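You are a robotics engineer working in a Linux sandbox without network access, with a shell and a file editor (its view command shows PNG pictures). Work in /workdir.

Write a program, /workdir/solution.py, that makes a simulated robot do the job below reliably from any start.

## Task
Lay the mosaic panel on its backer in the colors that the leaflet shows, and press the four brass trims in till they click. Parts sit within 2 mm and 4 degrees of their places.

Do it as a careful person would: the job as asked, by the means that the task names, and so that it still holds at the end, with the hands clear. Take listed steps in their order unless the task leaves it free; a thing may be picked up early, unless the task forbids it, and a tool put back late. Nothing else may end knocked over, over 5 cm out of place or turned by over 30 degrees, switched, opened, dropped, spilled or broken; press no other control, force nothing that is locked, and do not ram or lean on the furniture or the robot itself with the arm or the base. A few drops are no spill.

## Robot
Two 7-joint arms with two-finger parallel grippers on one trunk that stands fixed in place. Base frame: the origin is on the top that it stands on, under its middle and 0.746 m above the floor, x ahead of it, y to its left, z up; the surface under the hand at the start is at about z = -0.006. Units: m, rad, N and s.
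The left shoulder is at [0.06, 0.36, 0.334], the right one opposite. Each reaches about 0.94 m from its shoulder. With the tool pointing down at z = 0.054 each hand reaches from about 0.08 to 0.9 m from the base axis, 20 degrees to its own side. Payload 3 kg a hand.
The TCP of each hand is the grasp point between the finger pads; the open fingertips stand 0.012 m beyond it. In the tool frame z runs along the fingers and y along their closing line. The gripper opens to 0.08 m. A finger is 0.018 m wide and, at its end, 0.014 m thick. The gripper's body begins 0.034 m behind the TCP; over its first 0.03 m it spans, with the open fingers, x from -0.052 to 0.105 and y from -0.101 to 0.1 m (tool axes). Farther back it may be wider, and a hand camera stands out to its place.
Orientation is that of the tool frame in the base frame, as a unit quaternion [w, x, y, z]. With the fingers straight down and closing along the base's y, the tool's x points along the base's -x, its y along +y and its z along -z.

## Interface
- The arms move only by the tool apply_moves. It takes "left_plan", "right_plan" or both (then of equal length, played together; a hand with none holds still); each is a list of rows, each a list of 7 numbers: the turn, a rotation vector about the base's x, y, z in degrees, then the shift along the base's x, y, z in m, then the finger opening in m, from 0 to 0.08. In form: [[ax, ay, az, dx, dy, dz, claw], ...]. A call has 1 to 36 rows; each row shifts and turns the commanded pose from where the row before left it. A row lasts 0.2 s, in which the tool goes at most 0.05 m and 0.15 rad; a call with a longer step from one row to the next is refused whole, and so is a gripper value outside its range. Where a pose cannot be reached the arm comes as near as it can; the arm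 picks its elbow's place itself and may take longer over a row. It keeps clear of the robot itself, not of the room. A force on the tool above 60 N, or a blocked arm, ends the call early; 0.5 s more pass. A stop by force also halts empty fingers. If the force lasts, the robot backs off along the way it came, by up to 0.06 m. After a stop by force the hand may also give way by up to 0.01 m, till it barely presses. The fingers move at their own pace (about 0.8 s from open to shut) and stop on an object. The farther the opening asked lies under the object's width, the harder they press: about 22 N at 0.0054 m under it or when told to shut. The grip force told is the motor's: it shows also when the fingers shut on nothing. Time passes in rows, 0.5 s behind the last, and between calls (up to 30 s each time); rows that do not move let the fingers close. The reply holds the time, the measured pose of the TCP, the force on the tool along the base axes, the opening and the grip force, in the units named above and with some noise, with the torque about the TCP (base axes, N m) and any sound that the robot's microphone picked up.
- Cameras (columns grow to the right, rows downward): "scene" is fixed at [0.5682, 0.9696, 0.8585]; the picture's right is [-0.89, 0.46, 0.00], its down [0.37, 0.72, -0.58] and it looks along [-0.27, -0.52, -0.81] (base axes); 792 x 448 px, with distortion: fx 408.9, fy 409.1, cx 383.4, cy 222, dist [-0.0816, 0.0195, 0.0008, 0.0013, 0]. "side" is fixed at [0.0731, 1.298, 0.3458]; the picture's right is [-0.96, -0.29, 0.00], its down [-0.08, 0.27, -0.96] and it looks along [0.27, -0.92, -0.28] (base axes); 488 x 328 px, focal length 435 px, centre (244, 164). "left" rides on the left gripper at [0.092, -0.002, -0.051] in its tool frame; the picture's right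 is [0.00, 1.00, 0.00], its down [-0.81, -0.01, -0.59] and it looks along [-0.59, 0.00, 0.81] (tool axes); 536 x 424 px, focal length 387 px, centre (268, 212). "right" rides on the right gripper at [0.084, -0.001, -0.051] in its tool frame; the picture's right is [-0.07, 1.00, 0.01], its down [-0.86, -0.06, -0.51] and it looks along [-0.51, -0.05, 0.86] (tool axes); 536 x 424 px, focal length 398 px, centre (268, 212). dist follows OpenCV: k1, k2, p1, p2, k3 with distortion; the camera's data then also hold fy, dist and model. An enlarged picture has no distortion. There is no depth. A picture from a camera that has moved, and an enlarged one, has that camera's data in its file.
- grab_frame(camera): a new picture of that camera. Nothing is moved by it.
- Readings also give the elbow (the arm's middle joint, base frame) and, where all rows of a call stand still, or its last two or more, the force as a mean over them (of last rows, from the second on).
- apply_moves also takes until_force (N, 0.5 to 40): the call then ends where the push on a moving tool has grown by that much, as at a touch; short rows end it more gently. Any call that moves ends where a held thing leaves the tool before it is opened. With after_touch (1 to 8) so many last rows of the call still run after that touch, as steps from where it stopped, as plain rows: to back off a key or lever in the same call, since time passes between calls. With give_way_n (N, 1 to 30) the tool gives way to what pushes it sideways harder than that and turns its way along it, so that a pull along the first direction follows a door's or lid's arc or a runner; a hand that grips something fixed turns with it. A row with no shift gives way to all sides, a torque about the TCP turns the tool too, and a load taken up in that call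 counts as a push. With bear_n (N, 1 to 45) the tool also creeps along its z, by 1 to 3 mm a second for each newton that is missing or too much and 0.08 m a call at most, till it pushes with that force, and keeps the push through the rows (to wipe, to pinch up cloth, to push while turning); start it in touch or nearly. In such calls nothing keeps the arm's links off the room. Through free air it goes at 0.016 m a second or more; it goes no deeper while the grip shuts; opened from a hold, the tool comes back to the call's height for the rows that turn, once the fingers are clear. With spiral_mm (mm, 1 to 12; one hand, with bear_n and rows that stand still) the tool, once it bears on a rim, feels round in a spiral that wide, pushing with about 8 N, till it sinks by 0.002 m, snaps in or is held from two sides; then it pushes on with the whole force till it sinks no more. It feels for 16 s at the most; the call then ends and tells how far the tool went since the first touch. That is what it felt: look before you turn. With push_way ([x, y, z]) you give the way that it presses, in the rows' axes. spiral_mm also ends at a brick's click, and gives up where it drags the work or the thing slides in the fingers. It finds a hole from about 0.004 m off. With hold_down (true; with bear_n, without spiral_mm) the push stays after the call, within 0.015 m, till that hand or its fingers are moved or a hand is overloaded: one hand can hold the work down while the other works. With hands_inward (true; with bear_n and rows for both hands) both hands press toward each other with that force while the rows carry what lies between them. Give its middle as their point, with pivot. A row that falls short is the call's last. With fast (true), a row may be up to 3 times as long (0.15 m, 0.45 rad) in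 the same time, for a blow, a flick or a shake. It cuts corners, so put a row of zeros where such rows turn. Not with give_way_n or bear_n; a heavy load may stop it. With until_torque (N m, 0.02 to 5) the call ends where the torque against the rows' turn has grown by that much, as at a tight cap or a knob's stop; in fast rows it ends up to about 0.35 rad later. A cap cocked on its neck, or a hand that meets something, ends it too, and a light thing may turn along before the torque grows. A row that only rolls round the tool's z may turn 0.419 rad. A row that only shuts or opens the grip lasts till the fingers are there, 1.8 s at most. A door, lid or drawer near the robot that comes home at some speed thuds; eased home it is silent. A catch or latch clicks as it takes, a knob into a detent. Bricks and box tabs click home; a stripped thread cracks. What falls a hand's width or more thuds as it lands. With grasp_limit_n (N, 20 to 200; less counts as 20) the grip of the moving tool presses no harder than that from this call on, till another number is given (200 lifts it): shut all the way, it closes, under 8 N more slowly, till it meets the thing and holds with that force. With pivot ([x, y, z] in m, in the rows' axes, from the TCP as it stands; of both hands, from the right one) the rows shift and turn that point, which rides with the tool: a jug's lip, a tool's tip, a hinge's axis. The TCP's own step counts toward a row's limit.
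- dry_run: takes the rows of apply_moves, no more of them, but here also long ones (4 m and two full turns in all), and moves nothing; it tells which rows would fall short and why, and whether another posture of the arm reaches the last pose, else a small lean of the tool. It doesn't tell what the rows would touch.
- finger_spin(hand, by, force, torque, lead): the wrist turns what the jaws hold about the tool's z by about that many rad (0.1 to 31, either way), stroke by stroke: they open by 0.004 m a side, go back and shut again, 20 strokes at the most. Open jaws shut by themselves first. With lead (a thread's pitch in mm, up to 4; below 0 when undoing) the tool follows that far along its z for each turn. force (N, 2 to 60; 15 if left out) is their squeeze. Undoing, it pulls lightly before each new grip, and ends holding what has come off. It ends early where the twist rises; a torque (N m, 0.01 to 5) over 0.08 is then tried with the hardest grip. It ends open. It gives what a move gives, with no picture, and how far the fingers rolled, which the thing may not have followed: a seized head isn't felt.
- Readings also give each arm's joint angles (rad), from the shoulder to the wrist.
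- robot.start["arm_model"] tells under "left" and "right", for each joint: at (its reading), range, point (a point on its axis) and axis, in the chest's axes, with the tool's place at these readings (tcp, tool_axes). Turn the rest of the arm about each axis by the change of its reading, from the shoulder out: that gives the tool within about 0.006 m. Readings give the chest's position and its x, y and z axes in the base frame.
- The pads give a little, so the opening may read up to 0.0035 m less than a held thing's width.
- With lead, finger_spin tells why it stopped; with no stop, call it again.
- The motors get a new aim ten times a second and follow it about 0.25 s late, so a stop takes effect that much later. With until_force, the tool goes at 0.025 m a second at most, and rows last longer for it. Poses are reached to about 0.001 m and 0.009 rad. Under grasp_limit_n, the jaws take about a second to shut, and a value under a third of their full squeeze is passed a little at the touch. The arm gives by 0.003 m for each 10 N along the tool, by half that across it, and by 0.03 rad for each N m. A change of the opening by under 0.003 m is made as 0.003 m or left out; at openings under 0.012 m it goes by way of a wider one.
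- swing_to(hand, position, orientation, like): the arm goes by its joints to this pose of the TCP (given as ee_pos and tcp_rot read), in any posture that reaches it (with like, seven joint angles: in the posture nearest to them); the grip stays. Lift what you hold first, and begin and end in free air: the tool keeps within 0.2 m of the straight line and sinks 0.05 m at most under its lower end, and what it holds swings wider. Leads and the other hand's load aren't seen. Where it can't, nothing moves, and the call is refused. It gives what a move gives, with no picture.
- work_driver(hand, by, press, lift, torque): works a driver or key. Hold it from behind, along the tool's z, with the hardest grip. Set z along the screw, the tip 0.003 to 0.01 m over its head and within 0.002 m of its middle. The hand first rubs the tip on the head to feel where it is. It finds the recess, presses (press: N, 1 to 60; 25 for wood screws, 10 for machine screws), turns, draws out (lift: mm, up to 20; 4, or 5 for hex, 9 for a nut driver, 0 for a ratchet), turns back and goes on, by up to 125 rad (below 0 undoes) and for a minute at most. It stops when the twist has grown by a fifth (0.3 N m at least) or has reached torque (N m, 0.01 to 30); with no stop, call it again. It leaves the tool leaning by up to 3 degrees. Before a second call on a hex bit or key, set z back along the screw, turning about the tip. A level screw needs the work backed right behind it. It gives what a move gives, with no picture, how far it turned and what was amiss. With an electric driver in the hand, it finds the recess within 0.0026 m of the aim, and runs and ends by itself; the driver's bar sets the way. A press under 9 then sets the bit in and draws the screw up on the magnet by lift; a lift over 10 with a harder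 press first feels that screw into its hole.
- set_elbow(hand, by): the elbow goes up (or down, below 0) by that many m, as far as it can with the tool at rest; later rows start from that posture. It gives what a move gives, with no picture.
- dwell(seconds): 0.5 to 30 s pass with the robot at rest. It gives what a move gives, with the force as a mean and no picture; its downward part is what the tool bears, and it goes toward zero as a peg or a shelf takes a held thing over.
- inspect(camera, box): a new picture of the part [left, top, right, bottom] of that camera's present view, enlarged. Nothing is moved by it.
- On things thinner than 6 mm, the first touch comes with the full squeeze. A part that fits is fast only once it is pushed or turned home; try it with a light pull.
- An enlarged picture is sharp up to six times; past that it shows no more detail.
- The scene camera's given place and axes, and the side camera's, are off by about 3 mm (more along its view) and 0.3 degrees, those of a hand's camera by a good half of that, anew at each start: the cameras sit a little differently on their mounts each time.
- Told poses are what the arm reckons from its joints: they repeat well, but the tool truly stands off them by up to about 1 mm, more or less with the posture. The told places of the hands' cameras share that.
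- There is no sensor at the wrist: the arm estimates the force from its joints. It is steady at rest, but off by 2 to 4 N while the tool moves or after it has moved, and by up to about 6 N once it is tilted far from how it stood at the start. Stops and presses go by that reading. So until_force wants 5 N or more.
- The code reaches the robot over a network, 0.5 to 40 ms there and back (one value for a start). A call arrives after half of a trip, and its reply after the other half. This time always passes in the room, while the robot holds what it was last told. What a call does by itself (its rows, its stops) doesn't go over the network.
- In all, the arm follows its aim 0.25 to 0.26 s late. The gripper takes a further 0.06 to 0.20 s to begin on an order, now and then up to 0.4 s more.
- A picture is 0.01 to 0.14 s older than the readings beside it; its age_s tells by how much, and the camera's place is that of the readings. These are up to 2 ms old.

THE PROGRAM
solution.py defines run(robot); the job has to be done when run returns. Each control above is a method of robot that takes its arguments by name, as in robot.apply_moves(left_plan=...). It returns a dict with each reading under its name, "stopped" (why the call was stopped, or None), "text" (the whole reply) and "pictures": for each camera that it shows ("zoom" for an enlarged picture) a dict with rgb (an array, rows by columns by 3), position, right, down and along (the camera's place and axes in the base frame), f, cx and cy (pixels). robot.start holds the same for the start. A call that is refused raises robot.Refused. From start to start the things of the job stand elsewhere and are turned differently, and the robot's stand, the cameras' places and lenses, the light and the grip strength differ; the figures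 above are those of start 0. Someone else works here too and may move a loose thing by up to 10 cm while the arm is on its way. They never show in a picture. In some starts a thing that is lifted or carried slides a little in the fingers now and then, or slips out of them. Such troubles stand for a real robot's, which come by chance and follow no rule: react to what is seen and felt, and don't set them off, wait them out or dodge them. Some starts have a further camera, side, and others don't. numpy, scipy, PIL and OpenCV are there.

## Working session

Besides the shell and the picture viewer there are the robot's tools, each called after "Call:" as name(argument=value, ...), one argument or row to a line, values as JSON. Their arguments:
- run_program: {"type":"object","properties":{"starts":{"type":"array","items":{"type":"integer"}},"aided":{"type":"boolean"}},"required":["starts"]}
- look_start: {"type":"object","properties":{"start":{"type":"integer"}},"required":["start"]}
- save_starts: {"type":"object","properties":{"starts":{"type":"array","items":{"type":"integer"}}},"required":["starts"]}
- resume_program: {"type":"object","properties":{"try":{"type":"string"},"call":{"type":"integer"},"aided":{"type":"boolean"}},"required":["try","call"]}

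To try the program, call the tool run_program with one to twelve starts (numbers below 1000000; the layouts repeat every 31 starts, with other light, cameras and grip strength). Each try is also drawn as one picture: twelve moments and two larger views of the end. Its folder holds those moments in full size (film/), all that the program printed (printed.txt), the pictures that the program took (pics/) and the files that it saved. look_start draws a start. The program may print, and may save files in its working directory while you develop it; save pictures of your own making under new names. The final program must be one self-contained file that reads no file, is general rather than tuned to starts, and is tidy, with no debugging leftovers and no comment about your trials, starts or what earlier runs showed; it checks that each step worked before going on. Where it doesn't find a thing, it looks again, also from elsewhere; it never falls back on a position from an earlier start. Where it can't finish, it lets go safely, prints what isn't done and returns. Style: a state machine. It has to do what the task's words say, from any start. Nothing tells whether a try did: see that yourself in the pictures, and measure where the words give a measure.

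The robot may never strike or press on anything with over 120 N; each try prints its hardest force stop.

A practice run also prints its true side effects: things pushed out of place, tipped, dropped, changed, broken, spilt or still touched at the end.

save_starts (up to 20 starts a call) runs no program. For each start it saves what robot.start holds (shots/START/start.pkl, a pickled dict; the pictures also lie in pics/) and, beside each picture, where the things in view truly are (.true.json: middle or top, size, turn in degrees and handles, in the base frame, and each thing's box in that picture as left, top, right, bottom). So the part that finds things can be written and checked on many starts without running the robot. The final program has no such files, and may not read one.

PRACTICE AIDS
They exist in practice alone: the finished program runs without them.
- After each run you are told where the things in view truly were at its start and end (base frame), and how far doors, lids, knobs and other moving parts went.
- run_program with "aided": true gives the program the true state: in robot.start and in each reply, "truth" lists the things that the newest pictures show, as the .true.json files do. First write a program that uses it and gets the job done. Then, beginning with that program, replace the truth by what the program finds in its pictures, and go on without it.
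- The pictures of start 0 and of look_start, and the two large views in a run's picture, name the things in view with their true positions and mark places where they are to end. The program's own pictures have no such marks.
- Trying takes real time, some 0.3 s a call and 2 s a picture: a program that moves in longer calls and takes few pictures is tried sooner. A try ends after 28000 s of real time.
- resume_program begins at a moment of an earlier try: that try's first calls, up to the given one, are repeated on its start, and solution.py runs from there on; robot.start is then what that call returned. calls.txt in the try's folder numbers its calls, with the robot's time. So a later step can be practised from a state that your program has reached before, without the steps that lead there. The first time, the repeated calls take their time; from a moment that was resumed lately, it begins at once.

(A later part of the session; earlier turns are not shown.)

```bash
cd /workdir && cat src/g_plan.py
```

```text
# --------------------------------------------------------------------------
# Planning: which part goes in next, and what has to be moved for it
# --------------------------------------------------------------------------

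SPACING = 24 * MM                 # round a part that is put down
LAG = 7 * MM                      # the backer follows the fingers that slide it within so much
LEANS = np.radians([0, -20, 18, -28])
ALL_ROUND = np.radians(np.arange(0, 360, 45))
SIDEWAYS = np.radians([90, -90])
STAND_OFF = flat_pose(0, 0, -0.045, 0)            # from here a hand reaches for a part that the other one holds
TIPPING = np.radians(29)          # a tile that leans this far on its edge falls onto its face


@dataclass(frozen=True, eq=False)
class Move:
    """An arm takes a part to a goal on the table or in a slot, or drags a part or (with no part) the backer."""
    arm: Arm
    part: Part | None
    grip: Pose                    # the tool in the frame of the thing's box
    goal: Box
    start: np.ndarray             # the posture over the thing
    end: np.ndarray               # the posture over the goal
    cost: float
    slot: Slot | None = None
    drags: bool = False
    opening: float = 0.0          # of the fingers while they drag
    tips: bool = False            # the part is tipped over at the goal
    then: "Move | None" = None    # the other arm takes the part over at the goal


def grip_pose(box, yaw, lean=0.0, along=0.0, side=0):
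    """The tool in a box's frame, with the fingertips at the box's top. With a side, only one open finger is there."""
    tips = tool_pose([along, 0, (box.size[2] + FINGER_WIDE * abs(np.sin(lean))) / 2], yaw, lean)
    return tips.nudged([0, 0, 0, -0.09 * side, 0, 0]) * flat_pose(0, side * (FULL_OPEN + FINGER_THICK) / 2, -TIP, 0)


def square_grips(box, along=0.0):
    return [grip_pose(box, yaw, along=along) for yaw in (0, np.pi)]


def grip_span(box, grip):
    return float(np.abs(grip.rot[:, 1]) @ box.size)


def finger_room(box, grip):
    """The patch of table that the open fingers need."""
    size = np.array([FINGER_WIDE + 0.04 * np.sin(grip.tilt), grip_span(box, grip) + 2 * (PLAY + FINGER_THICK), 0])
    return Box(box.pose * flat_pose(*grip.pos, grip.yaw), size).grown(1.5 * MM)


def half_turns(box):
    return [box, Box(box.pose * flat_pose(0, 0, 0, np.pi), box.size)]


def sweep(box, goal):
    way = goal.pose.pos - box.pose.pos
    count = int(np.linalg.norm(way) / 0.01) + 1
    return [box.shifted(way * step / count) for step in range(1, count + 1)]


def meets(box, others, margin=0.0):
    return any(box.gap(other) < margin for other in others
               if math.dist(box.pose.pos[:2], other.pose.pos[:2]) < box.radius + other.radius + 2 * margin)


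def easiest(moves):
    return min(filter(None, moves), key=lambda move: move.cost, default=None)


class Planner:
    """Finds the next move for the things as they lie now."""

    def __init__(self, arms, backer, slots, parts, bench):
        self.arms, self.backer, self.slots, self.parts, self.bench = arms, backer, slots, parts, bench
        self.room = arms[0].room
        self.known = {}

    def reach(self, arm, tool):
        """The postures from which an arm can come down to a pose, and their strain."""
        key = (arm, *np.round(tool.pos, 3), *np.round(tool.rot, 2).flat)
            self.known[key] = arm.postures([tool.raised(-4 * MM), tool.raised(HOVER)], MM)

    def can_grip(self, arm, box):
        return any(len(self.reach(arm, way.pose * grip_pose(box, 0))[0]) for way in half_turns(box))

    def layers(self, slot, backer):
        """The arms that can lay a part into the slot."""
        return [arm for arm in self.arms if self.can_grip(arm, backer.seat(slot))]

    def link(self, arm, part, grip, goal, **more):
        """The move that brings a part or the backer to a goal in the easiest postures, or None."""
        pose = (part or self.backer).box.pose
        starts, start_strain = self.reach(arm, (Pose(pose.pos, goal.pose.rot) if more.get("drags") else pose) * grip)
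        ends, end_strain = self.reach(arm, goal.pose * grip) if len(starts) else (starts, start_strain)
        if not len(ends):
            return None
        apart = np.abs(starts[:, None] - ends).max(2)
        cost = (start_strain + 0.2 * np.abs(starts - arm.joints).max(1))[:, None] + end_strain + 0.6 * apart
        i, j = np.unravel_index(cost.argmin(), cost.shape)
        if more.get("drags") and (apart[i, j] > 0.9 or arm.clearance(np.linspace(starts[i], ends[j], 9)).min() < 0):
            return None
        return Move(arm, part, grip, goal, starts[i], ends[j], cost[i, j], **more)

    def links(self, arms, part, grips, goals, **more):
        return filter(None, (self.link(arm, part, grip, goal, **more)
                             for goal in goals for arm in arms for grip in grips))

    def best(self, part, grips, goals, **more):
        return easiest(self.links(self.arms, part, grips, goals, **more))

    def others(self, part):
        return [self.backer.box] + [other.box for other in self.parts if other is not part]

    def next_move(self, slots):
        """The next move toward filling one of these slots, or None."""
        ready = [slot for slot in slots if self.layers(slot, self.backer)]
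        if not ready:
            return self.first_step(lambda: self.slides(slots))
        pairs = [(part, slot) for slot in ready for part in self.parts if part.fits(slot)]
        if not pairs:
            raise Setback(f"no {ready[0]} is to be seen")
        moves = [self.best(part, square_grips(part.box), half_turns(self.backer.seat(slot)), slot=slot)
                 for part, slot in pairs if not meets(finger_room(part.box, grip_pose(part.box, 0)), self.others(part))]
        return easiest(moves) or self.first_step(
            lambda: (way for part, slot in pairs for way in self.shifts(part, self.layers(slot, self.backer), [])))

    # Parts that have fallen onto other things

    def hold(self, part, grip):
        """How far the open fingers get down beside a part, from its top."""
        solids = self.others(part) + self.backer.laid(self.slots)
        pads = finger_boxes(part.box.pose * grip, grip_span(part.box, grip) + 2 * PLAY)[:2]
        return min(pad.bottom - max([self.room.table] + [box.top for box in solids if box.gap(pad) < PLAY])
                   for pad in pads)

    def rescue(self, part, slots, tried):
        """The next move for a stray part after so many that failed, or None."""
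        return next(itertools.islice(itertools.cycle(filter(None, self.rescues(part, slots))), tried, None), None)

    def rescues(self, part, slots):
        """What can be done with a stray part, the best first: nudge it home, right it, lift, drag or shove it."""
        box, flat, on_table = part.box, part.box.levelled(), part.box.bottom < self.room.table + MM and part.on_side
        if part.upside_down:
            yield self.hand_over(part, 2) or self.hand_over(part, 1)
            return
        for slot in filter(part.fits, slots):
            for seat in half_turns(self.backer.seat(slot)):
                if np.abs(seat.corners() - box.corners()).max() < 5.5 * MM and not part.on_side:
                    yield self.press_on(part, seat, slot)
        if on_table:
            yield easiest(itertools.islice(self.tippings(part), 12)) if part.kind in TILES else self.hand_over(part, 1)
        lifts = (move for hold in (5, 3, 1.8) for move, _ in self.carries(part, self.arms, [], hold * MM))
        yield next(lifts, None)
        if on_table:
            drags = itertools.islice(self.drags(part, self.arms, []), 20)
            yield min(drags, key=lambda way: len(self.blockers(part, way[1])), default=[None])[0]
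        in_a_pocket = self.backer.box.contains(box.corners() + 2 * MM * UP).sum() == 4
        ways = [] if in_a_pocket or on_table else 14 * MM * np.vstack([flat.pose.rot.T[:2], -flat.pose.rot.T[:2]])
        outward = box.pose.pos - self.backer.pose.pos
        for way in sorted(ways, key=lambda way: way @ (box.pose.rot[:, 2] + 0.12 * outward / np.linalg.norm(outward))):
            yield self.press_on(part, flat.shifted(way))

    def tippings(self, part):
        """Moves that stand a tile where the hand has room to tip it over, toward the y of the goal."""
        tall = [box for box in self.others(part) if box.top > self.room.table + 12 * MM]
        for spot in self.spots(part, [], part.box.size):
            for goal in half_turns(spot):
                if meets(Box(goal.pose * flat_pose(0, 0.1, 0, 0), np.array([0.09, 0.08, 0])), tall):
                    continue
                for move in self.links(self.arms, part, square_grips(part.box), [goal], tips=True):
                    tipped = (goal.pose.nudged([0, 0.02, 0, -TIPPING, 0, 0]) * move.grip).raised(HOVER)
                    if move.arm.posture(tipped, move.end) is not None:
                        yield move

    def hand_over(self, trim, count):
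        """The move that rolls a trim by quarter turns, or None.

        For each of them, one hand holds it up and the other takes it by its other two faces.
        """
        meeting = 0.3, np.clip(self.bench.pose.pos[1], -0.16, 0.16), self.room.table + 0.18
        spots = itertools.islice(self.spots(trim, [], (trim.box.rolled(1) if count % 2 else trim.box).size), 0, 90, 9)
        goals = [way for spot in spots for way in half_turns(spot)]

        def can_meet(give, take):
            ready = take.arm.posture(take.part.box.pose * take.grip * STAND_OFF, take.start)
            return ready is not None and take.arm.clearance([ready, take.start], give.end).min() > 0

        def passes(arms, part, along, side, left):
            grips = [grip for grip in square_grips(part.box, along) if self.hold(part, grip) > 5 * MM]
            ways = [Box(flat_pose(*meeting, heading).nudged([0, 0, 0, side * np.pi / 4, 0, 0]), part.box.size)
                    for heading in ALL_ROUND]
            for give in sorted(self.links(arms, part, grips, ways if left else goals), key=lambda move: move.cost):
                if not left:
                    yield give
                    continue
                takes = passes([give.arm.other], replace(part, box=give.goal.rolled(-side)), -along, side, left - 1)
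                if take := next((take for take in takes if can_meet(give, take)), None):
                    yield replace(give, then=take, cost=give.cost + take.cost)

        return easiest(move for along, side in itertools.product((-0.042, 0.042), (-1, 1))
                       for move in itertools.islice(passes(self.arms, trim, along, side, count), 4))

    # Making room. A way is a move with the patches of table that have to be free for it.

    def first_step(self, ways):
        """The first move of the least blocked way. As a last resort, what is dragged pushes the blockers along."""
        for spare in range(5):
            if move := self.unblock(ways(), spare, [], []):
                return move
        return next((move for move, _ in ways() if move.drags), None)

    def blockers(self, part, patches):
        return tuple(other for other in self.parts if other is not part and meets(other.box, patches))

    def unblock(self, ways, spare, keep_free, waiting):
        """The first move of the first of the ways for which no more than spare other parts have to be moved."""
        tried = set()
        for move, patches in ways:
            blockers = self.blockers(move.part, patches)
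            if not blockers:
                return move
            if len(blockers) <= spare and blockers not in tried and not set(blockers) & set(waiting):
                tried.add(blockers)
                steps = [self.unblock(self.shifts(part, self.arms, keep_free + patches), spare - len(blockers),
                                      keep_free + patches, [*waiting, move.part]) for part in blockers]
                if all(steps):
                    return steps[0]
        return None

    def shifts(self, part, takers, keep_free):
        """Ways to bring a part to where one of the takers can grip it squarely."""
        yield from self.carries(part, takers, keep_free)
        yield from self.drags(part, takers, keep_free)
        for crowd in (1, 2):
            yield from itertools.islice(self.carries(part, takers, keep_free, crowd=crowd), 3)

    def spots(self, part, keep_free, size, crowd=0):
        """Places on the table for a part, as boxes of that size, the nearest first; crowd other parts lie there now."""
        points = grid(self.bench.pose, *self.bench.size[:2] / 2, 0.02).reshape(-1, 3)
        fixed = [self.backer.box] + [Box(flat_pose(*arm.model.shoulder, 0), np.full(3, 0.17)) for arm in self.arms]
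        for point in sorted(points, key=lambda point: np.linalg.norm(point - part.box.pose.pos)):
            for yaw in (0, np.pi / 2):
                box = Box(Pose(point + size[2] / 2 * UP, turn_z(self.backer.pose.yaw + yaw)), size)
                inside = np.abs(self.bench.pose.to_local(box.corners()))[:, :2] < self.bench.size[:2] / 2
                if (inside.all() and self.room.stand_gap(box) > 0.05 and self.room.inside(box.corners()).min() > 0.08
                        and not meets(box, fixed, SPACING) and not meets(box, keep_free, 6 * MM)
                        and len(self.blockers(part, [box.grown(SPACING)])) == crowd):
                    yield box

    def resting_places(self, arm):
        """Free spots where an arm can lay down what it holds, each with the posture over it."""
        held = Part("", Box(arm.pose * arm.load.pose, arm.load.size))
        for spot in self.spots(held, [], held.box.size):
            for goal in half_turns(spot):
                for q in arm.postures([(goal.pose * arm.load.pose.inverse()).raised(by) for by in (0, HOVER)])[0][:1]:
                    yield goal, q

    def carries(self, part, takers, keep_free, hold=0.0, crowd=0):
        box = part.box
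        alongs = np.array([0, 0.5, -0.5, 1, -1]) * (box.size[0] / 2 - 0.012)
        spots = None
        for lean, along in itertools.product(LEANS, alongs):
            by_the_ends = along == 0 and box.size[0] + 2 * PLAY < FULL_OPEN
            for yaw in (0, np.pi / 2) if by_the_ends else (0,):
                grips = [grip_pose(box, way, lean, along) for way in (yaw, yaw + np.pi)]
                patches = [finger_room(box, grip) for grip in grips]
                hindered = self.hold(part, grips[0]) < hold if part.stray else meets(self.backer.box, patches)
                if hindered or not self.best(part, grips, [box]):
                    continue
                spots = spots or list(self.spots(part, keep_free, box.size, crowd))
                moves = (self.best(part, grips, half_turns(spot)) for spot in spots
                         if any(self.can_grip(arm, spot) for arm in takers))
                if move := easiest(itertools.islice(filter(None, moves), 8)):
                    yield move, [*patches, move.goal.grown(SPACING)]

    def press_on(self, part, goal, slot=None):
        """The move that drags a part to a goal under the fingertips, or None."""
        usual = itertools.product((0, 1, -1), (0, 0.3, -0.3), LEANS, [45])
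        cramped = itertools.product((1, -1), (0.38, -0.38), np.radians([-28, -35, 20]), [15])
        for side, along, lean, step in [*usual, *cramped]:
            grips = [grip_pose(goal, yaw, lean, along * goal.size[0], side) for yaw in np.radians(range(0, 360, step))]
            if move := self.best(part, grips, [goal], slot=slot, drags=True, opening=abs(side) * FULL_OPEN):
                return move
        return None

    def lanes(self, box, headings):
        """Goals to which a box can slide straight, clear of the backer, each with the patches on the way."""
        outside = max(0.0, self.bench.gap(Box(box.pose, 0 * UP)))
        to_backer = min(2 * MM, box.gap(self.backer.box) - MM)
        to_stands = min(8 * MM, self.room.stand_gap(box) - 3 * MM)
        for distance, heading in itertools.product((0.012, 0.025, 0.04, 0.06, 0.09, 0.12, 0.16, 0.2, 0.25), headings):
            goal = box.shifted(distance * turn_z(heading)[:, 0])
            if (self.room.stand_gap(goal) > to_stands and self.bench.gap(Box(goal.pose, 0 * UP)) <= outside
                    and not meets(self.backer.box, patches := sweep(box, goal), to_backer)):
                yield goal, patches

    def straight_drags(self, part, takers, keep_free):
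        arms = takers if any(self.can_grip(arm, part.box) for arm in takers) else self.arms
        for goal, patches in self.lanes(part.box, part.box.pose.yaw + ALL_ROUND):
            fingers = finger_room(goal, grip_pose(goal, 0)).grown(4 * MM)
            if (self.room.stand_gap(goal) > 0.02 and not meets(self.backer.box, [goal, fingers], 2 * MM)
                    and not meets(goal, keep_free, 6 * MM) and any(self.can_grip(arm, goal) for arm in arms)
                    and (move := self.press_on(part, goal))):
                yield move, [*patches, fingers]

    def drags(self, part, takers, keep_free):
        """Ways to drag a part to where it can be gripped: straight there or, failing that, first to a corner."""
        yield from self.straight_drags(part, takers, keep_free)
        if not keep_free and not any(self.straight_drags(part, takers, [])):
            headings = np.append(part.box.pose.yaw + ALL_ROUND, self.backer.pose.yaw + np.radians(range(0, 360, 15)))
            for corner, patches in self.lanes(part.box, headings):
                move = self.press_on(part, corner)
                if move and any(self.straight_drags(replace(part, box=corner), takers, [])):
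                    yield move, patches

    def footholds(self, side):
        """Points of the backer from which the fingertips cannot slip far toward that side.

        In an empty pocket a rib stops them, in an empty channel the tiles, and on the outer row a trim.
        """
        for slot in self.slots:
            free = SIZES[slot.kind][0] / 2 - FINGER_THICK - 2 * PLAY
            if slot.kind in TILES and not slot.filled:
                yield np.clip(0, slot.x - free, slot.x + free) * self.backer.scale, slot.y * self.backer.scale
            elif slot.kind == "long trim" and slot.filled == (slot.y * side > 0):
                yield 0, np.sign(slot.y) * FIELD[1] / 2 * self.backer.scale - side * (FINGER_WIDE / 2 + MM)

    def haul(self, way):
        """The move that slides the backer across its rows, or None. Pulled on its middle line it stays straight."""
        goal, side, moves = self.backer.changed([0, way, 0, 0, 0]).box, np.sign(way), []
        for (x, y), lean in itertools.product(self.footholds(side), (0, -0.13, 0.13)):
            grips = [grip_pose(goal, yaw, lean).shifted([x, y, 0]) for yaw in SIDEWAYS]
            if move := self.best(None, grips, [goal], drags=True):
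                moves.append(replace(move, cost=move.cost + 8 * abs(lean) + 100 * abs(x) - 8 * side * y))
        return easiest(moves)

    def slides(self, slots):
        """Ways to slide the backer so that the hand has room over the slots: over all, else over one."""
        for enough, far, side in itertools.product((all, any), np.arange(1, 8) * 0.01, (-1, 1)):
            stops = [self.backer.changed([0, side * (far + more), 0, 0, 0]) for more in (0, LAG)]
            if (self.room.stand_gap(stops[1].box) > min(5 * MM, self.room.stand_gap(self.backer.box))
                    and enough(all(self.layers(slot, stop) for stop in stops) for slot in slots)
                    and (move := self.haul(side * (far + LAG)))):
                yield move, [patch.grown(2 * MM) for patch in sweep(self.backer.box, move.goal)]
```

```bash
cd /workdir && cat src/c_motion.py && cat dbg.py
```

```text
# The camera mast between the arms, as balls (x, y, z, radius): foot, bracket, pole.
MAST_BALLS = np.array([[0, 0, 0.03, 0.056], [-0.07, 0, 0.1, 0.05]]
                      + [[x, y, 0.103, 0.018] for x in (0.03, 0.06) for y in (-0.012, 0.012)]
                      + [[-0.1 * z, 0, z, 0.022] for z in np.arange(0.13, 0.9, 0.05)])
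STAND_TOP, STAND_SLOPE, STAND_RECESS = 0.31, 0.45, 0.032    # outline that covers a leaflet stand, front or back
NEIGHBOURS_TOP = 0.19                                       # covers the things of the jobs on either side
PASSING_HEIGHT = 0.038                                      # over the table: clears the finished panel
HOVER = 21 * MM                                             # the hand pauses this far over its work
PLAY = 3 * MM                                               # between an open finger and the part
GIVE = 0.33 * MM                                            # of the arm, for each newton
PARKED = np.array([-1.3, -0.2, 0.0, 2.0, 0.0, 1.34, -1.3])


class Setback(Exception):
    """A step did not work out; the state machine looks again and tries anew."""


class OutOfReach(Setback):
    """An arm cannot go where it was meant to."""


class ForceStop(Setback):
    """The robot has ended a move because of the force on the tool."""


def shortest_way(nodes, passable):
    """The postures on the quickest way from the first node to the second, or None."""
    cost = np.abs(nodes[:, None] - nodes).max(2) + 0.6
    verdict = cache(lambda a, b: passable(nodes[a], nodes[b]))
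    while True:
        distance, before = dijkstra(cost, indices=0, return_predecessors=True)
        if np.isinf(distance[1]):
            return None
        way = [1]
        while way[0] != 0:
            way.insert(0, int(before[way[0]]))
        blocked = next((leg for leg in itertools.pairwise(way) if not verdict(*leg)), None)
        if blocked is None:
            return nodes[way]
        cost[blocked] = np.inf


class Room:
    """What the arms must keep clear of: the table, the stands behind the work, other jobs, the robot."""

    def __init__(self):
        self.table = 0.0                          # its height
        self.foot_y, self.foot_x = np.array([-1.0, 1.0]), np.array([0.4, 0.4])
        self.leeway = 0.0                         # so much of the margin before the stands is given up
        self.ends = (0.0, 0.0)                    # of this job's place along the table; beyond them the arms stay high

    def along(self, points):
        """How far along the table points lie."""
        way = np.array([self.foot_x[-1] - self.foot_x[0], self.foot_y[-1] - self.foot_y[0], 0])
        return points @ way / np.linalg.norm(way)

    def inside(self, points):
        """How far points lie from the nearer end of this job's place (below 0: beyond it)."""
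        along = self.along(points)
        return np.minimum(along - self.ends[0], self.ends[1] - along)

    def foot(self, y):
        """How far ahead the stands begin."""
        return np.interp(y, self.foot_y, self.foot_x)

    def stand_gap(self, box):
        """How far before the stands a box lies."""
        x, y, _ = box.corners().T
        return float((self.foot(y) - x).min())

    def clearance(self, model, q, load, other, other_q):
        """Room to spare for each posture in q, with a load in the hand and the other arm in posture other_q."""
        centres, radii = model.balls(q, load)
        x, y, z = centres[..., 0], centres[..., 1], centres[..., 2] - self.table
        ahead = self.foot(y) + np.minimum(STAND_SLOPE * z, STAND_RECESS) + self.leeway - x
        spare = (np.minimum.reduce([np.maximum(ahead, z - STAND_TOP), np.where(radii > 0, z - 0.022, np.inf),
                                    np.maximum(self.inside(centres), z - NEIGHBOURS_TOP)]) - radii).min(1)
        other_centres, other_radii = other.balls(other_q, None)
        fixed = np.vstack([np.c_[other_centres[0], other_radii], MAST_BALLS])
        feet = np.vstack([model.foot_balls(), other.foot_balls()])
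        for balls, first, margin in ((fixed, 0, 0.012), (feet, 11, 0)):
            mine = centres[:, first:]
            squared = (mine ** 2).sum(2)[..., None] - 2 * mine @ balls[:, :3].T + (balls[:, :3] ** 2).sum(1)
            gaps = np.sqrt(np.abs(squared)) - radii[first:, None] - balls[:, 3]
            spare = np.minimum(spare, gaps.min((1, 2)) - margin)
        gaps = np.linalg.norm(centres[:, 17:, None] - centres[:, None, :6], axis=3) - radii[17:, None] - radii[:6]
        return np.minimum(spare, gaps.min((1, 2)) - 0.012)


class Arm:
    """Moves one arm and keeps its newest readings."""

    def __init__(self, robot, name, room):
        start = robot.start
        chest = Pose(np.array(start["chest position"]), np.array(start["chest axes"]).T)
        self.robot, self.name, self.room = robot, name, room
        self.model = ArmModel(start["arm_model"][name], chest)
        self.other = None
        self.reply = start
        self.opening = FULL_OPEN
        self.load = None                              # the held part as a box in the tool frame
        self.camera = self.pose.inverse() * camera_pose(start["pictures"][name])
        self.mount = Pose(np.zeros(3), np.eye(3))     # the camera's true pose in its told one
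        self.clicks = 0                               # heard while this arm moved
        self.barred = np.zeros((0, 7))                # postures that the arm could not get to

    @property
    def pose(self):
        w, x, y, z = self.reply[self.name + "_tcp_rot"]
        return Pose(np.array(self.reply[self.name + "_ee_pos"]), Rotation.from_quat([x, y, z, w]).as_matrix())

    @property
    def joints(self):
        return np.array(self.reply[self.name + "_joint angles"])

    @property
    def width(self):
        return self.reply[self.name + "_gripper_width"]

    @property
    def holds(self):
        """Whether the fingers have shut on something."""
        return self.opening == 0 and self.width > 4 * MM

    @property
    def tip(self):
        """The height of the fingertips."""
        return float(self.pose.to_world(TIP * UP)[2])

    @property
    def passing_height(self):
        """How high the hand and its load are carried: a long load higher, as it may come to hang askew."""
        return self.room.table + PASSING_HEIGHT + (0.1 * self.load.size[0] if self.load else 0)

    def clearance(self, q, other_q=PARKED):
        return self.room.clearance(self.model, q, self.load, self.other.model, other_q)

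    def postures(self, poses, margin=0.0):
        """The postures at the last of some nearby poses from which all are reached, and their strain."""
        q = self.model.postures(poses[0])
        strain = np.zeros(len(q))
        for pose in poses:
            if len(q):
                q, reached = self.model.solve(pose.pos, pose.rot, q)
                barred = (np.abs(q[:, None] - self.barred).max(2) < 0.12).any(1)
                free = reached & ~barred & (self.clearance(q) > margin)
                q, strain = q[free], np.maximum(strain, self.model.strain(q))[free]
        return q, strain

    def vantage(self, point, distance, yaw, lean):
        """The postures that turn the camera on a point, and their strain."""
        tool = tool_pose(point, yaw, lean)
        return self.postures([tool.shifted(point - (tool * self.camera).to_world([0, -0.12 * distance, distance]))])

    def snap(self):
        self.play(self.rows())
        picture = self.robot.grab_frame(camera=self.name)["pictures"][self.name]
        return View(picture, self.mount, [box.grown(3 * MM) for box in finger_boxes(self.pose, self.width)])

    def take(self, reply):
        self.reply = reply
        if any(word in str(reply.get("heard")) for word in ("click", "snap")):
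            self.clicks, self.load = self.clicks + 1, None          # what has clicked must not be lifted again
        if "passed its limit" in str(reply["stopped"]):
            raise ForceStop("the hand was stopped by force")
        return reply["stopped"]

    # Straight moves

    def play(self, rows, **options):
        rows = [[float(v) for v in row] for row in rows]
        for first in range(0, len(rows), 36):
            if self.take(self.robot.apply_moves(**{self.name + "_plan": rows[first:first + 36]}, **options)):
                break
        return self.reply["stopped"]

    def rows(self, shift=(0, 0, 0), speed=0.15):
        count = max(1, int(np.ceil(np.linalg.norm(shift) / (0.2 * speed))))
        return [[0, 0, 0, *np.divide(shift, count), self.opening]] * count

    def rise(self, by):
        self.play(self.rows(by * UP))

    def advance(self, by):
        """Move along the fingers."""
        self.play(self.rows(by * self.pose.rot[:, 2], speed=0.05))

    def roll(self, vector, point):
        """Turn the hand slowly by a rotation vector about a point."""
        self.play([[*np.degrees(vector) / 12, 0, 0, 0, self.opening]] * 12, pivot=(point - self.pose.pos).tolist())

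    def rise_to(self, tip):
        """Bring the fingertips to a height; after a touch the arm is sprung, so it may take a second step."""
        for _ in range(3):
            if abs(tip - self.tip) > 0.55 * MM:
                self.rise(tip - self.tip)

    def sink(self, lowest, speed=0.01):
        """Feel down with the fingertips to a height; tells whether the hand met something on the way."""
        return bool(self.play(self.rows((lowest - self.tip) * UP, speed), until_force=6))

    def touch(self, lowest):
        """Feel down till the hand meets something; gives the height of the fingertips there."""
        try:
            met = self.sink(lowest)
        except ForceStop:
            self.rise(4 * MM)
            met = self.sink(lowest, speed=0.005)
        if not met:
            raise Setback("the fingers felt nothing under them")
        return self.tip

    def press(self, force):
        """From a touch on, press down with about that force."""
        felt = np.linalg.norm(self.reply[self.name + "_ft_force"])
        self.play(self.rows((felt - force) * GIVE * UP, speed=0.01))

    def set_fingers(self, opening):
        if opening != self.opening:
            self.opening = float(min(opening, FULL_OPEN))
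            self.play(self.rows())

    # Moves by the joints

    def passable(self, start, goal):
        """Whether the direct swing between two postures is free and passes over all that lies on the table."""
        q = np.linspace(start, goal, 3 + int(np.abs(goal - start).max() / 0.05))
        _, _, pos, rot = self.model.forward(q)
        low_points = np.vstack([FINGER_TIPS, self.load.corners()]) if self.load else FINGER_TIPS
        lowest = pos[:, 2] + (rot[:, 2] @ low_points.T).min(1)
        from_ends = np.linalg.norm(pos[:, None] - pos[[0, -1]], axis=2) + 0.05 * np.linalg.norm(
            rot[:, None, :, 0] - rot[[0, -1], :, 0], axis=2)
        floor = np.minimum(self.passing_height, (lowest[[0, -1]] - 3 * MM + 0.3 * from_ends).min(1))
        if np.any(lowest < floor) or rot[:, 2, 2].max() > -0.6:
            return False
        spare = self.clearance(q, self.other.joints)
        return bool(np.all(spare > min(0, spare[0] - MM, spare[-1] - MM) + np.minimum(0.06 * from_ends.min(1), 0.012)))

    def steps_from(self, q, toward, chance):
        """Random postures not far from those in q, with the hand about upright; an empty hand tends upward."""
        along, twist, follow, stray = chance.uniform(0, 1, (4, len(q), 1))
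        seeds = q + 0.6 * along * (toward - q) + twist * chance.normal(0, 0.4, q.shape)
        pos, (_, _, ahead, rot) = self.model.forward(q)[2], self.model.forward(seeds)
        pos += follow * (ahead - pos) + 0.12 * stray * chance.normal(0 if self.load else UP, 1, pos.shape)
        pos[:, 2] = np.maximum(pos[:, 2], self.passing_height + 0.035)
        upright = np.array([tool_pose(UP, Pose(UP, facing).yaw).rot for facing in rot])
        return self.model.solve(pos, upright, seeds, rounds=6, margin=0.06)[0]

    def detours(self, goal):
        """Sets of postures by way of which goal is reached: random trees grow from both ends till they meet."""
        trees, chance = [[[self.joints]], [[goal]]], np.random.default_rng(len(self.barred))
        for _ in range(120):
            trees.sort(key=len)
            ends, far_ends = (np.array([branch[-1] for branch in tree]) for tree in trees)
            roots = chance.integers(len(ends), size=20)
            steps = self.steps_from(ends[roots], chance.choice(far_ends, 20), chance)
            for root, q, spare in zip(roots, steps, self.clearance(steps, self.other.joints)):
                if spare > 0.01 and self.passable(ends[root], q):
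                    trees[0].append(trees[0][root] + [q])
                    far = np.linalg.norm(far_ends - q, axis=1).argmin()
                    if self.passable(q, far_ends[far]):
                        yield trees[0][-1][1:] + trees[1][far][1:]

    def way_to(self, goal):
        """Postures that lead from the present one to goal by free swings, or None."""
        if self.passable(self.joints, goal):
            return [self.joints, goal]
        stops = [q for detour in itertools.islice(self.detours(goal), 6) for q in detour]
        return shortest_way(np.array([self.joints, goal, *stops]), self.passable)

    def swing(self, start, goal, splits=3):
        """Swing straight in the joints, in legs short enough for swing_to. Tells whether the arm got there.

        The leg before may have ended in another posture than start; then the way is checked anew.
        """
        if np.abs(self.joints - start).max() > 0.12 and not self.passable(self.joints, goal):
            return False
        way, pose = np.linspace(self.joints, goal, 9), self.model.pose_at(goal)
        pos = self.model.forward(way)[2]
        if np.linalg.norm(pos - np.linspace(pos[0], pos[-1], 9), axis=1).max() < 0.12:
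            x, y, z, w = Rotation.from_matrix(pose.rot).as_quat().tolist()
            with suppress(self.robot.Refused):
                stopped = self.take(self.robot.swing_to(hand=self.name, position=pose.pos.tolist(),
                                                        orientation=[w, x, y, z], like=goal.tolist()))
                if stopped and "robot's body" not in stopped:
                    raise Setback(stopped)
                return not stopped
        return splits > 0 and all(self.swing(*leg, splits - 1) for leg in itertools.pairwise(way[::4]))

    def travel(self, goal):
        if goal is None:
            raise OutOfReach("the hand has no room there")
        for _ in range(3):
            way = self.way_to(goal)
            if way is None:
                break
            if all(self.swing(*leg) for leg in itertools.pairwise(way)):
                return
        self.barred = np.vstack([self.barred, goal])
        raise OutOfReach("there is no free way for the arm")

    def park(self):
        if np.abs(self.joints - PARKED).max() > 0.2:
            self.travel(PARKED)

    def go(self, goal):
        """Travel with the other arm out of the way."""
        self.other.park()
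        self.travel(goal)

    def posture(self, pose, like):
        """A free posture at a pose that is like the given one, or None."""
        for seeds in (like, like + np.random.default_rng(0).normal(0, 0.25, (24, 7))):
            q, reached = self.model.solve(pose.pos, pose.rot, seeds, margin=0.01)
            q = q[reached & (self.clearance(q) > -3 * MM)]
            if len(q):
                return q[np.abs(q - like).max(1).argmin()]
        return None

    def aim(self, pose, like):
        self.go(self.posture(pose, like))

    def bring(self, goal, like):
        """Bring the load to hover over a goal, if possible from straight above."""
        tool = goal.pose * self.load.pose.inverse()
        with suppress(OutOfReach):
            self.aim(tool.raised(self.passing_height + 6 * MM - goal.bottom), like)
        self.aim(tool.raised(HOVER), like)

    def set_down(self, goal, like):
        """Bring the load down on the table; one that has turned in the fingers is pressed level there."""
        self.bring(goal, like)
        expected = self.tip - HOVER
        if self.holds and self.touch(expected - 8 * MM) > expected + 6 * MM:
            self.play(self.rows() * 10, bear_n=14)
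        if not self.holds or self.tip > expected + 12 * MM:
            raise Setback("the part did not come down on the table")

    def release(self):
        self.load = None
        self.set_fingers(self.width + 2 * PLAY + MM)




# ---- development hook ----
import pickle, time as _time
np.set_printoptions(precision=4, suppress=True, linewidth=200)
_REC, _JOB, _SW, _SAY, _N, _TRUTH = [], [], [], [], [0], [None]
_STOP = 25
_DROP = 0.0
_LIMIT = 4000
_PUSH = 0
def _push(j):
    n = 0
    for part in sorted(j.parts, key=lambda p: j.room.stand_gap(p.box) - 0.1 * ("trim" in p.kind)):
        j.room.leeway = 10 * MM; pl = j.planner()
        for over in (6, 3, 0, -3):
            goal = part.box.shifted(np.array([j.room.stand_gap(part.box) + over * MM, 0, 0]))
            if pl.blockers(part, sweep(part.box, goal)) or meets(j.backer.box, sweep(part.box, goal)): continue
            if m := pl.press_on(part, goal):
                j.move = m; j.slide(part.box, 8); part.box = goal; n += 1
                _log("PUSHED", part.colour, part.kind, goal.pose.pos.round(3), over, "lean %.0f" % np.degrees(m.grip.tilt), m.opening); break
        if n >= _PUSH: break
    j.move = None
def _t():
    return max(a.reply["time_s"] for a in _JOB[0].arms)
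_F = open("log.txt", "w", buffering=1)
_print = print
def print(*a):
    _print(*a, file=_F)
    if not str(a[0])[0].isdigit() and not str(a[0]).startswith(" "): _SAY.append(("%.0f " % _t() + " ".join(map(str, a)))[:60])
def _log(*a):
    print("   ", *a)
def _wrap(owner, name, after):
    f = owner[name] if isinstance(owner, dict) else getattr(owner, name)
    def g(*a, **k):
        r = f(*a, **k); after(r, *a, **k); return r
    g.__name__ = name
    if isinstance(owner, dict): owner[name] = g
    else: setattr(owner, name, g)
def _pp(p): return (p.pos.copy(), p.rot.copy())
def _bx(b): return (*_pp(b.pose), b.size.copy())
def _snap(v, arm):
    j = _JOB[0]
    v.n = len(_REC)
    _REC.append(dict(state=_JOB[1], hand=arm.name, rgb=v.rgb.astype(np.uint8), told=_pp(v.told), pose=_pp(v.pose), f=v.focal, c=v.centre,
                     blockers=[_bx(b) for b in v.blockers], tool=_pp(arm.pose), load=arm.load and _bx(arm.load), t=_t(),
                     backer=j.backer and (*_pp(j.backer.pose), j.backer.scale), filled=[s.filled for s in j.slots],
                     slot=j.move and j.move.slot and j.slots.index(j.move.slot), part=j.move and j.move.part and _bx(j.move.part.box),
                     mat_tint=j.mat_tint, truth=_TRUTH[0], asks=[]))
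_wrap(Arm, "snap", _snap)
def _take(r, arm, reply):
    if reply.get("heard") or (r and "as much as was asked" not in str(r)): _log("heard", reply.get("heard"), "| stopped", str(r)[:70])
_tk = Arm.take
def _take2(arm, reply):
    _take(reply["stopped"], arm, reply); return _tk(arm, reply)
Arm.take = _take2
_wrap(Arm, "press", lambda r, arm, f: _log("press", f, "%.1f" % ((arm.tip - _JOB[0].backer.seat(_JOB[0].move.slot).top) / MM), arm.reply[arm.name + "_ft_force"]))
_wrap(Arm, "touch", lambda r, arm, low: _log("touch %.1f over table, %.1f over lowest" % ((r - arm.room.table) / MM, (r - low) / MM)))
def _fb(r, view, backer, *a):
    _log("#%d backer %.2f d" % (view.n, r[1]), ((r[0].pose.pos - backer.pose.pos) / MM).round(1), "%.2f deg" % np.degrees(wrap(r[0].pose.yaw - backer.pose.yaw)))
_wrap(globals(), "follow_backer", _fb)
_wrap(globals(), "locate_backer", _fb)
def _fx(r, view, box, *a):
    _log("#%d box %.2f d" % (view.n, r[1]), (box.pose.to_local(r[0].pose.pos) / MM).round(1), np.degrees(turn_vector(box.pose.rot.T @ r[0].pose.rot)).round(1))
_wrap(globals(), "fit_box", lambda r, views, *a: _JOB[1] in ("pick", "drag") and _fx(r, views[0], *a))
_wrap(globals(), "fit_held", _fx)
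def _fs(r, views, greys, size, colour, middle, radius, seats, possible):
    j = _JOB[0]; solids = [j.backer.box.shifted(-RIB_HIGH * UP), *j.backer.laid(j.slots), *(part.box for part in j.parts)]
    _REC[-1]["asks"].append(dict(views=[v.n for v in views], greys=greys, size=size, colour=colour, middle=middle, radius=radius, solids=[_bx(b) for b in solids]))
    b = r[0]
    _log("#%d stray" % views[-1].n, colour, "%.0f %.2f" % (size[0] / MM, r[1]), b and ((b.pose.pos - middle[2] * UP).round(3), "yaw %.0f tilt %.0f h %.0f" % (np.degrees(b.pose.yaw), np.degrees(b.pose.tilt), b.size[2] / MM)))
    for t in _TRUTH[0] or []:
        if colour in t["name"] and abs(max(t["size"]) - size[0]) < 0.008 and np.linalg.norm(t["centre"] - middle) < 0.15: _log("  true", (t["centre"] - middle[2] * UP).round(3), t["yaw"], t["tilt"])
_wrap(globals(), "find_stray", _fs)
_wrap(Job, "check_grip", lambda r, j: _JOB[1] == "pick" and _log("width %.1f" % ((j.move.arm.width - grip_span(j.move.goal, j.move.grip)) / MM)))
def _lift(r, j, box):
    a = j.move.arm
    if "trim" in j.move.part.kind: _log("lifted along %.3f width %.1f" % (j.move.grip.pos[0], a.width / MM), "F", np.round(a.reply[a.name + "_ft_force"], 1), "T", np.round(a.reply[a.name + "_torque"], 2))
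_wrap(Job, "lift", _lift)
def _state(name):
    f = getattr(Job, name)
    def g(j):
        _JOB[:] = [j, name]
        print("%6.1f %s" % (_t(), name)) if name not in ("choose", "search") else None
        t = _time.process_time()
        if name == "let_go":
            _N[0] += 1
            if _N[0] >= _STOP or _t() > _LIMIT: j.setbacks = 99
        try: r = f(j)
        except Setback:
            if name == "choose": _dump(j, "stuck.pkl")
            raise
        if name == "choose" and j.move:
            m = j.move; box = m.part.box if m.part else j.backer.box
            print("%6.1f CHOOSE" % _t(), m.arm.name, r.__name__, m.slot, m.part and m.part.kind, box.pose.pos[:2].round(3), (m.goal.pose.pos - box.pose.pos)[:2].round(3),
                  "lean %.0f cost %.1f cpu %.1f" % (np.degrees(m.grip.tilt), m.cost, _time.process_time() - t), "LEEWAY" * int(j.room.leeway > 0))
        if name == "gauge":
            _log("backer", j.backer.pose.pos, "%.2f deg scale %.4f" % (np.degrees(j.backer.pose.yaw), j.backer.scale), [(a.mount.pos / MM).round(1) for a in j.arms])
        if name == "survey":
            _log("parts %d of %d, cpu %.1f" % (len(j.parts), len(j.open_slots()), _time.process_time() - t))
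            if len(j.open_slots()) == 19 and not hasattr(j, "_lay"):
                j._lay = 1; _dump(j, "lay.pkl")
                if _PUSH: _push(j)
        return r
    g.__name__ = name
    setattr(Job, name, g)
def _dump(j, name):
    pickle.dump(dict(foot=(j.room.foot_y, j.room.foot_x), backer=(*j.backer.pose.pos, j.backer.pose.yaw, j.backer.scale), filled=[s.filled for s in j.slots], ends=j.room.ends, bench=j.bench.pose.pos,
                     parts=[(p.kind, p.colour, *p.box.pose.pos, p.box.pose.yaw) for p in j.parts]), open(name, "wb"))
for _n in "clear find scout gauge survey search regain choose pick fish put drag shove tip_over hand_over place seat latch inspect let_go finish".split():
    if hasattr(Job, _n): _state(_n)
class _Robot:
    def __init__(s, r): s._r = r; s.rng = np.random.default_rng(int(r.start["pictures"]["scene"]["rgb"].sum())); s.load = None; s.n = 0
    def __getattr__(s, n): return getattr(s._r, n)
    def grab_frame(s, **k):
        r = s._r.grab_frame(**k); _TRUTH[0] = r.get("truth"); return r
    def swing_to(s, **k):
        j = _JOB[0]; arm = j.arms[HANDS.index(k["hand"])]; q0 = arm.joints
        drop = False
        if _DROP and arm.load and arm.load is not s.load and _JOB[1] in ("place", "put") and not j.move.part.stray and j.setbacks == 0 and np.linalg.norm((j.move.goal.pose.pos - k["position"])[:2]) < 0.03:
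            s.load = arm.load
            if drop := s.rng.uniform() < _DROP:
                q = k["like"] + (q0 - k["like"]) * s.rng.uniform(0.1, 0.85) ** 2; p = arm.model.pose_at(q); x, y, z, w = Rotation.from_matrix(p.rot).as_quat().tolist()
                k.update(position=p.pos.tolist(), orientation=[w, x, y, z], like=q.tolist())
        e = dict(t=_t(), q0=q0, other=arm.other.joints, **k); _SW.append(e)
        try:
            r = s._r.swing_to(**k)
        except s._r.Refused as x:
            e["refused"] = str(x); _log("REFUSED", k["hand"], np.round(k["position"], 3), np.round(k["like"], 2), str(x)[:100]); raise
        e["q1"] = np.array(r[k["hand"] + "_joint angles"]); e["text"] = r["text"]
        if drop:
            s._r.apply_moves(**{k["hand"] + "_plan": [[0, 0, 0, 0, 0, 0, min(0.08, arm.width + 0.004)]]})
            r = dict(s._r.apply_moves(**{k["hand"] + "_plan": [[0, 0, 0, 0, 0, 0, 0]]})); r["stopped"] = "injected drop"
        return r
def run(robot):
    try:
        Job(_Robot(robot)).run()
    finally:
        for e in _REC: e["rgb"] = cv2.imencode(".png", e["rgb"])[1]
        pickle.dump(_REC, open("rec.pkl", "wb")); pickle.dump(_SW, open("sw.pkl", "wb"))
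        _print(len(_SAY), "; ".join(_SAY[-3:]))
```

```bash
cd /workdir && cat src/a_base.py src/d_kit.py; cat tplan.py; cat lg.sh
```

```text
"""Lays the mosaic panel as its leaflet shows it and presses the four brass trims home.

The file has six parts: geometry, the arms, the kit, vision, planning, and the
state machine (class Job) that does the work. Units are m, rad, N and s.
"""
import itertools
import math
from collections import Counter
from contextlib import suppress
from dataclasses import dataclass, replace
from functools import cache, cached_property

import cv2
import numpy as np
from scipy import ndimage
from scipy.optimize import linear_sum_assignment
from scipy.sparse.csgraph import dijkstra
from scipy.spatial.transform import Rotation

MM = 1e-3
UP = np.array([0.0, 0.0, 1.0])
HANDS = ("left", "right")


# --------------------------------------------------------------------------
# Geometry
# --------------------------------------------------------------------------

def turn(vector):
    """Rotation matrix of a rotation vector."""
    return cv2.Rodrigues(np.asarray(vector, float))[0]


def turn_z(angle):
    c, s = np.cos(angle), np.sin(angle)
    return np.array([[c, -s, 0.0], [s, c, 0.0], [0.0, 0.0, 1.0]])


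def turn_vector(rot):
    return Rotation.from_matrix(rot).as_rotvec()


def wrap(angle, period=2 * np.pi):
    return (angle + period / 2) % period - period / 2


@dataclass(frozen=True, eq=False)
class Pose:
    pos: np.ndarray
    rot: np.ndarray

    def __mul__(self, other):
        return Pose(self.pos + self.rot @ other.pos, self.rot @ other.rot)

    def inverse(self):
        return Pose(-self.rot.T @ self.pos, self.rot.T)

    def to_world(self, points):
        return np.asarray(points) @ self.rot.T + self.pos

    def to_local(self, points):
        return (np.asarray(points) - self.pos) @ self.rot

    def shifted(self, by):
        return Pose(self.pos + by, self.rot)

    def raised(self, by):
        return self.shifted(by * UP)

    def nudged(self, step):
        """Shifted by step[:3] and turned by step[3:6], both in its own axes."""
        return self * Pose(np.asarray(step[:3], float), turn(step[3:6]))

    @property
    def yaw(self):
        return float(np.arctan2(self.rot[1, 0], self.rot[0, 0]))

    @property
    def tilt(self):
        return float(np.arccos(min(1.0, abs(self.rot[2, 2]))))


def flat_pose(x, y, z, yaw):
    return Pose(np.array([x, y, z], float), turn_z(yaw))


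def tool_pose(pos, yaw, lean=0.0):
    """Fingers down, the camera's side facing yaw; lean tips the wrist toward that side."""
    return Pose(np.asarray(pos, float), turn_z(yaw) @ turn([0, lean, 0]) @ np.diag([1.0, -1.0, -1.0]))


def grid(pose, half_x, half_y, step):
    """Points that cover a rectangle in the pose's x-y plane; rows run along y, columns along x."""
    nx, ny = int(half_x / step), int(half_y / step)
    x, y = np.meshgrid(np.arange(-nx, nx + 1) * step, np.arange(-ny, ny + 1) * step)
    return pose.to_world(np.stack([x, y, 0 * x], -1))


CORNERS = np.array(list(itertools.product((-0.5, 0.5), repeat=3)))


@dataclass(frozen=True, eq=False)
class Box:
    """A cuboid about its middle: x is its length, y its width, z its height."""
    pose: Pose
    size: np.ndarray

    def corners(self):
        return self.pose.to_world(CORNERS * self.size)

    def grown(self, margin):
        return Box(self.pose, self.size + 2 * np.asarray(margin))

    def shifted(self, by):
        return Box(self.pose.shifted(by), self.size)

    def rolled(self, quarters):
        """The same cuboid with its axes turned by an odd number of quarter turns about its length."""
        return Box(self.pose.nudged([0, 0, 0, quarters * np.pi / 2, 0, 0]), self.size[[0, 2, 1]])

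    def levelled(self):
        return Box(flat_pose(*self.pose.pos, self.pose.yaw), self.size)

    @cached_property
    def radius(self):
        return math.hypot(*self.size[:2]) / 2

    @property
    def top(self):
        return float(self.corners()[:, 2].max())

    @property
    def bottom(self):
        return float(self.corners()[:, 2].min())

    def gap(self, other):
        """Clearance between two level boxes seen from above (below 0: they overlap)."""
        axes = np.hstack([self.pose.rot[:2, :2], other.pose.rot[:2, :2]])
        halves = np.concatenate([self.size[:2], other.size[:2]]) / 2
        return float((np.abs((other.pose.pos - self.pose.pos)[:2] @ axes) - halves @ np.abs(axes.T @ axes)).max())

    def contains(self, points):
        return np.all(np.abs(self.pose.to_local(points)) < self.size / 2, -1)

    def hides(self, eye, points):
        """Which of the points lie in or behind the box as seen from the eye."""
        start = self.pose.to_local(eye)
        way = self.pose.to_local(points) - start + 1e-12
        t1, t2 = (-self.size / 2 - start) / way, (self.size / 2 - start) / way
        enter, leave = np.minimum(t1, t2).max(-1), np.maximum(t1, t2).min(-1)
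        return (enter < leave) & (enter < 1) & (leave > 0)


# --------------------------------------------------------------------------
# The kit. These are its proportions; its scale is measured on the backer.
# The backer's frame lies under its middle: x runs along the rows, y away from the red mark.
# --------------------------------------------------------------------------

SIZES = {"short tile": (48, 23, 10), "medium tile": (73, 23, 10), "long tile": (98, 23, 10),
         "short trim": (131, 12, 16), "long trim": (259, 12, 16)}
SIZES = {kind: np.array(size) * MM for kind, size in SIZES.items()}
TILES = [kind for kind in SIZES if kind.endswith("tile")]
PLATE = np.array([275, 179, 12]) * MM
FIELD = np.array([231, 135]) * MM                 # the area of the tiles' pockets
ROWS, ROW_PITCH, CHANNEL, JOINT = 5, 27 * MM, 16 * MM, 4 * MM
RIB_THICK, RIB_CREST, RIB_WALL, RIB_HIGH = 3 * MM, 0.4 * MM, 1.6 * MM, 4 * MM
BEVEL, MARK = 0.5 * MM, 84 * MM

# Red, green and blue of the parts as shares of the backer's grey, and of the leaflet's inks as shares of its paper.
TINTS = {"white": (1.5, 1.5, 1.5), "black": (0.6, 0.6, 0.62), "brown": (0.97, 0.76, 0.65),
         "green": (0.7, 0.95, 0.73), "brass": (1.35, 1.1, 0.48)}
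INKS = {"white": (0.92, 0.91, 0.86), "black": (0.22, 0.22, 0.23), "brown": (0.46, 0.28, 0.2),
        "green": (0.23, 0.43, 0.23)}


@dataclass(eq=False)
class Slot:
    """A place on the backer and what belongs in it."""
    kind: str
    colour: str
    x: float
    y: float
    yaw: float
    step: int
    filled: bool = False

    def __str__(self):
        return f"{self.colour} {self.kind} of step {self.step}"

    @property
    def box(self):
        """Its part as it is to lie, in the backer's frame."""
        return Box(flat_pose(self.x, self.y, PLATE[2] + SIZES[self.kind][2] / 2, self.yaw), SIZES[self.kind])


@dataclass(eq=False)
class Part:
    """A loose tile or trim."""
    kind: str
    box: Box
    colour: str = ""
    stray: bool = False           # it lies on its side, or on something other than the table
    upside_down: bool = False
    tint: np.ndarray | None = None
    score: float = 0.0            # how clearly it was seen

    @property
    def on_side(self):
        return self.box.size.argmin() != SIZES[self.kind].argmin()

    def fits(self, slot):
        return (self.kind, self.colour) == (slot.kind, slot.colour)


@dataclass(frozen=True, eq=False)
class Backer:
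    pose: Pose
    scale: float

    @property
    def box(self):
        size = (PLATE + RIB_HIGH * UP) * self.scale
        return Box(self.pose * flat_pose(0, 0, size[2] / 2, 0), size)

    def to_world(self, points):
        return self.pose.to_world(np.multiply(points, self.scale))

    def changed(self, by):
        """Shifted by by[:3] in its own axes, turned by by[3] and grown by the share by[4]."""
        return Backer(self.pose * flat_pose(*by[:4]), self.scale * (1 + by[4]))

    def face(self):
        """Points that cover the top of the plate."""
        return self.to_world(grid(flat_pose(0, 0, PLATE[2], 0), *PLATE[:2] / 2 - MM, 4 * MM))

    def ring(self, outside):
        """Points round the plate, that far outside it."""
        corners = (PLATE / 2 + outside) * [[1, 1, 0], [-1, 1, 0], [-1, -1, 0], [1, -1, 0]]
        return self.to_world(np.linspace(corners, np.roll(corners, 1, 0), 30) + PLATE[2] * UP)

    def seat(self, slot):
        """The slot's part as it is to lie."""
        box = slot.box
        return Box(self.pose * Pose(box.pose.pos * self.scale, box.pose.rot), box.size * self.scale)

    def laid(self, slots):
        return [self.seat(slot) for slot in slots if slot.filled]


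def make_slots(rows):
    """The leaflet's steps: the rows from the far one to the red mark, the short trims, the long trims."""
    slots = []
    for number, row in enumerate(rows):
        x = -FIELD[0] / 2
        for kind, colour in row:
            pitch = SIZES[kind][0] + JOINT
            slots.append(Slot(kind, colour, x + pitch / 2, (ROWS // 2 - number) * ROW_PITCH, 0.0, number + 2))
            x += pitch
    x, y = (FIELD + CHANNEL) / 2
    slots += [Slot("short trim", "brass", side * x, 0.0, np.pi / 2, ROWS + 2) for side in (-1, 1)]
    slots += [Slot("long trim", "brass", 0.0, side * y, 0.0, ROWS + 3) for side in (-1, 1)]
    return slots


def rib_lines(slots):
    """The middle lines of the ribs, as pairs of (x, y) in the backer's frame."""
    x, y = FIELD / 2
    out_x, out_y = FIELD / 2 + CHANNEL
    lines = [((-x, at), (x, at)) for at in np.linspace(-y, y, ROWS + 1)]
    for side in (-1, 1):
        lines += [((-out_x, side * out_y), (out_x, side * out_y)),
                  ((side * x, -y), (side * x, y)), ((side * out_x, -y), (side * out_x, y))]
    for slot in slots:
        end = slot.x + (SIZES[slot.kind][0] + JOINT) / 2
        if slot.kind in TILES and end < x - JOINT:
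            lines.append(((end, slot.y - ROW_PITCH / 2), (end, slot.y + ROW_PITCH / 2)))
    return np.array(lines)


from dev import *
L=pickle.load(open('lay.pkl','rb'))
for f in sorted(glob.glob('runs/*/lay.pkl')): L[int(f.split('start')[1].split('/')[0])%31]=pickle.load(open(f,'rb'))
def world(i):
    l=L[i]; A=arms(i if i<21 else 0); room=A[0].room; room.foot_y,room.foot_x=l['foot']; b=Backer(flat_pose(*l['backer'][:4]),l['backer'][4]); room.table=b.pose.pos[2]; room.ends=l.get("ends",room.along(b.pose.pos)+np.array([-0.465,0.58]))
    P=[Part(p[0],Box(flat_pose(*p[2:]),SIZES[p[0]]*b.scale),p[1]) for p in l['parts']]
    return A,b,P,Box(flat_pose(0.37,b.pose.pos[1]+0.03,room.table,0),np.array([0.5,0.8,0]))
def sim(A,b,P,bench,verbose=True):
    S=make_slots(ROWS0); b0=b; n=0; T=time.time()
    for k in range(70):
        o=[s for s in S if not s.filled]
        if not o: break
        t=time.time()
        try: m=Planner(A,b,S,P,bench).next_move([s for s in o if s.step==o[0].step])
        except Setback as e: print('  FAIL',[str(s) for s in o if s.step==o[0].step],e,'%.1fs'%(time.time()-t)); break
        box=m.part.box if m.part else b.box
        if not m.slot:
            n+=1
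            if verbose and (not m.part or len(sys.argv)==2): print('  step',o[0].step,m.arm.name,'drag' if m.drags else 'carry',m.part and (m.part.colour+' '+m.part.kind),box.pose.pos[:2].round(3),(m.goal.pose.pos-box.pose.pos)[:2].round(3),m.grip.pos[:2].round(3),'lean %.0f cost %.1f'%(np.degrees(m.grip.tilt),m.cost))
        if m.slot: m.slot.filled=True; P.remove(m.part)
        elif m.part: m.part.box=m.goal
        else: b=Backer(b.pose.shifted(m.goal.pose.pos-box.pose.pos),b.scale)
    sl=b0.pose.to_local(b.pose.pos)[1]; print('  slid %.3f'%sl,[(m:=Planner(A,b,S,P,bench).haul(-sh*sl)) and '%.2f/%.0f'%(m.grip.pos[1],np.degrees(m.grip.tilt)) for sh in (.85,.7,.5)],end='')
    print('  extra',n,'left',len(o),'%.0fs'%(time.time()-T))
if __name__=='__main__':
  for i in (map(int,sys.argv[1:]) if sys.argv[1:] else sorted(L)):
    w=world(i); print(i,w[1].pose.pos,'gap %.3f'%w[0][0].room.stand_gap(w[1].box),len(w[2])); sim(*w)
#!/bin/bash
# usage: lg.sh run [from] [to]  -- compact log
awk -v a=${2:-0} -v b=${3:-99999} '{ if ($1 ~ /^[0-9]+\.[0-9]$/) t=$1; if (t+0>=a && t+0<=b) print }' runs/$1/log.txt | grep -v "REFUSED\| regain$\| let_go$\| pick$\| place$\| seat$\| put$\| drag$\| fish$\| shove$" | sed 's/array(//; s/  */ /g' | cut -c1-130
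```

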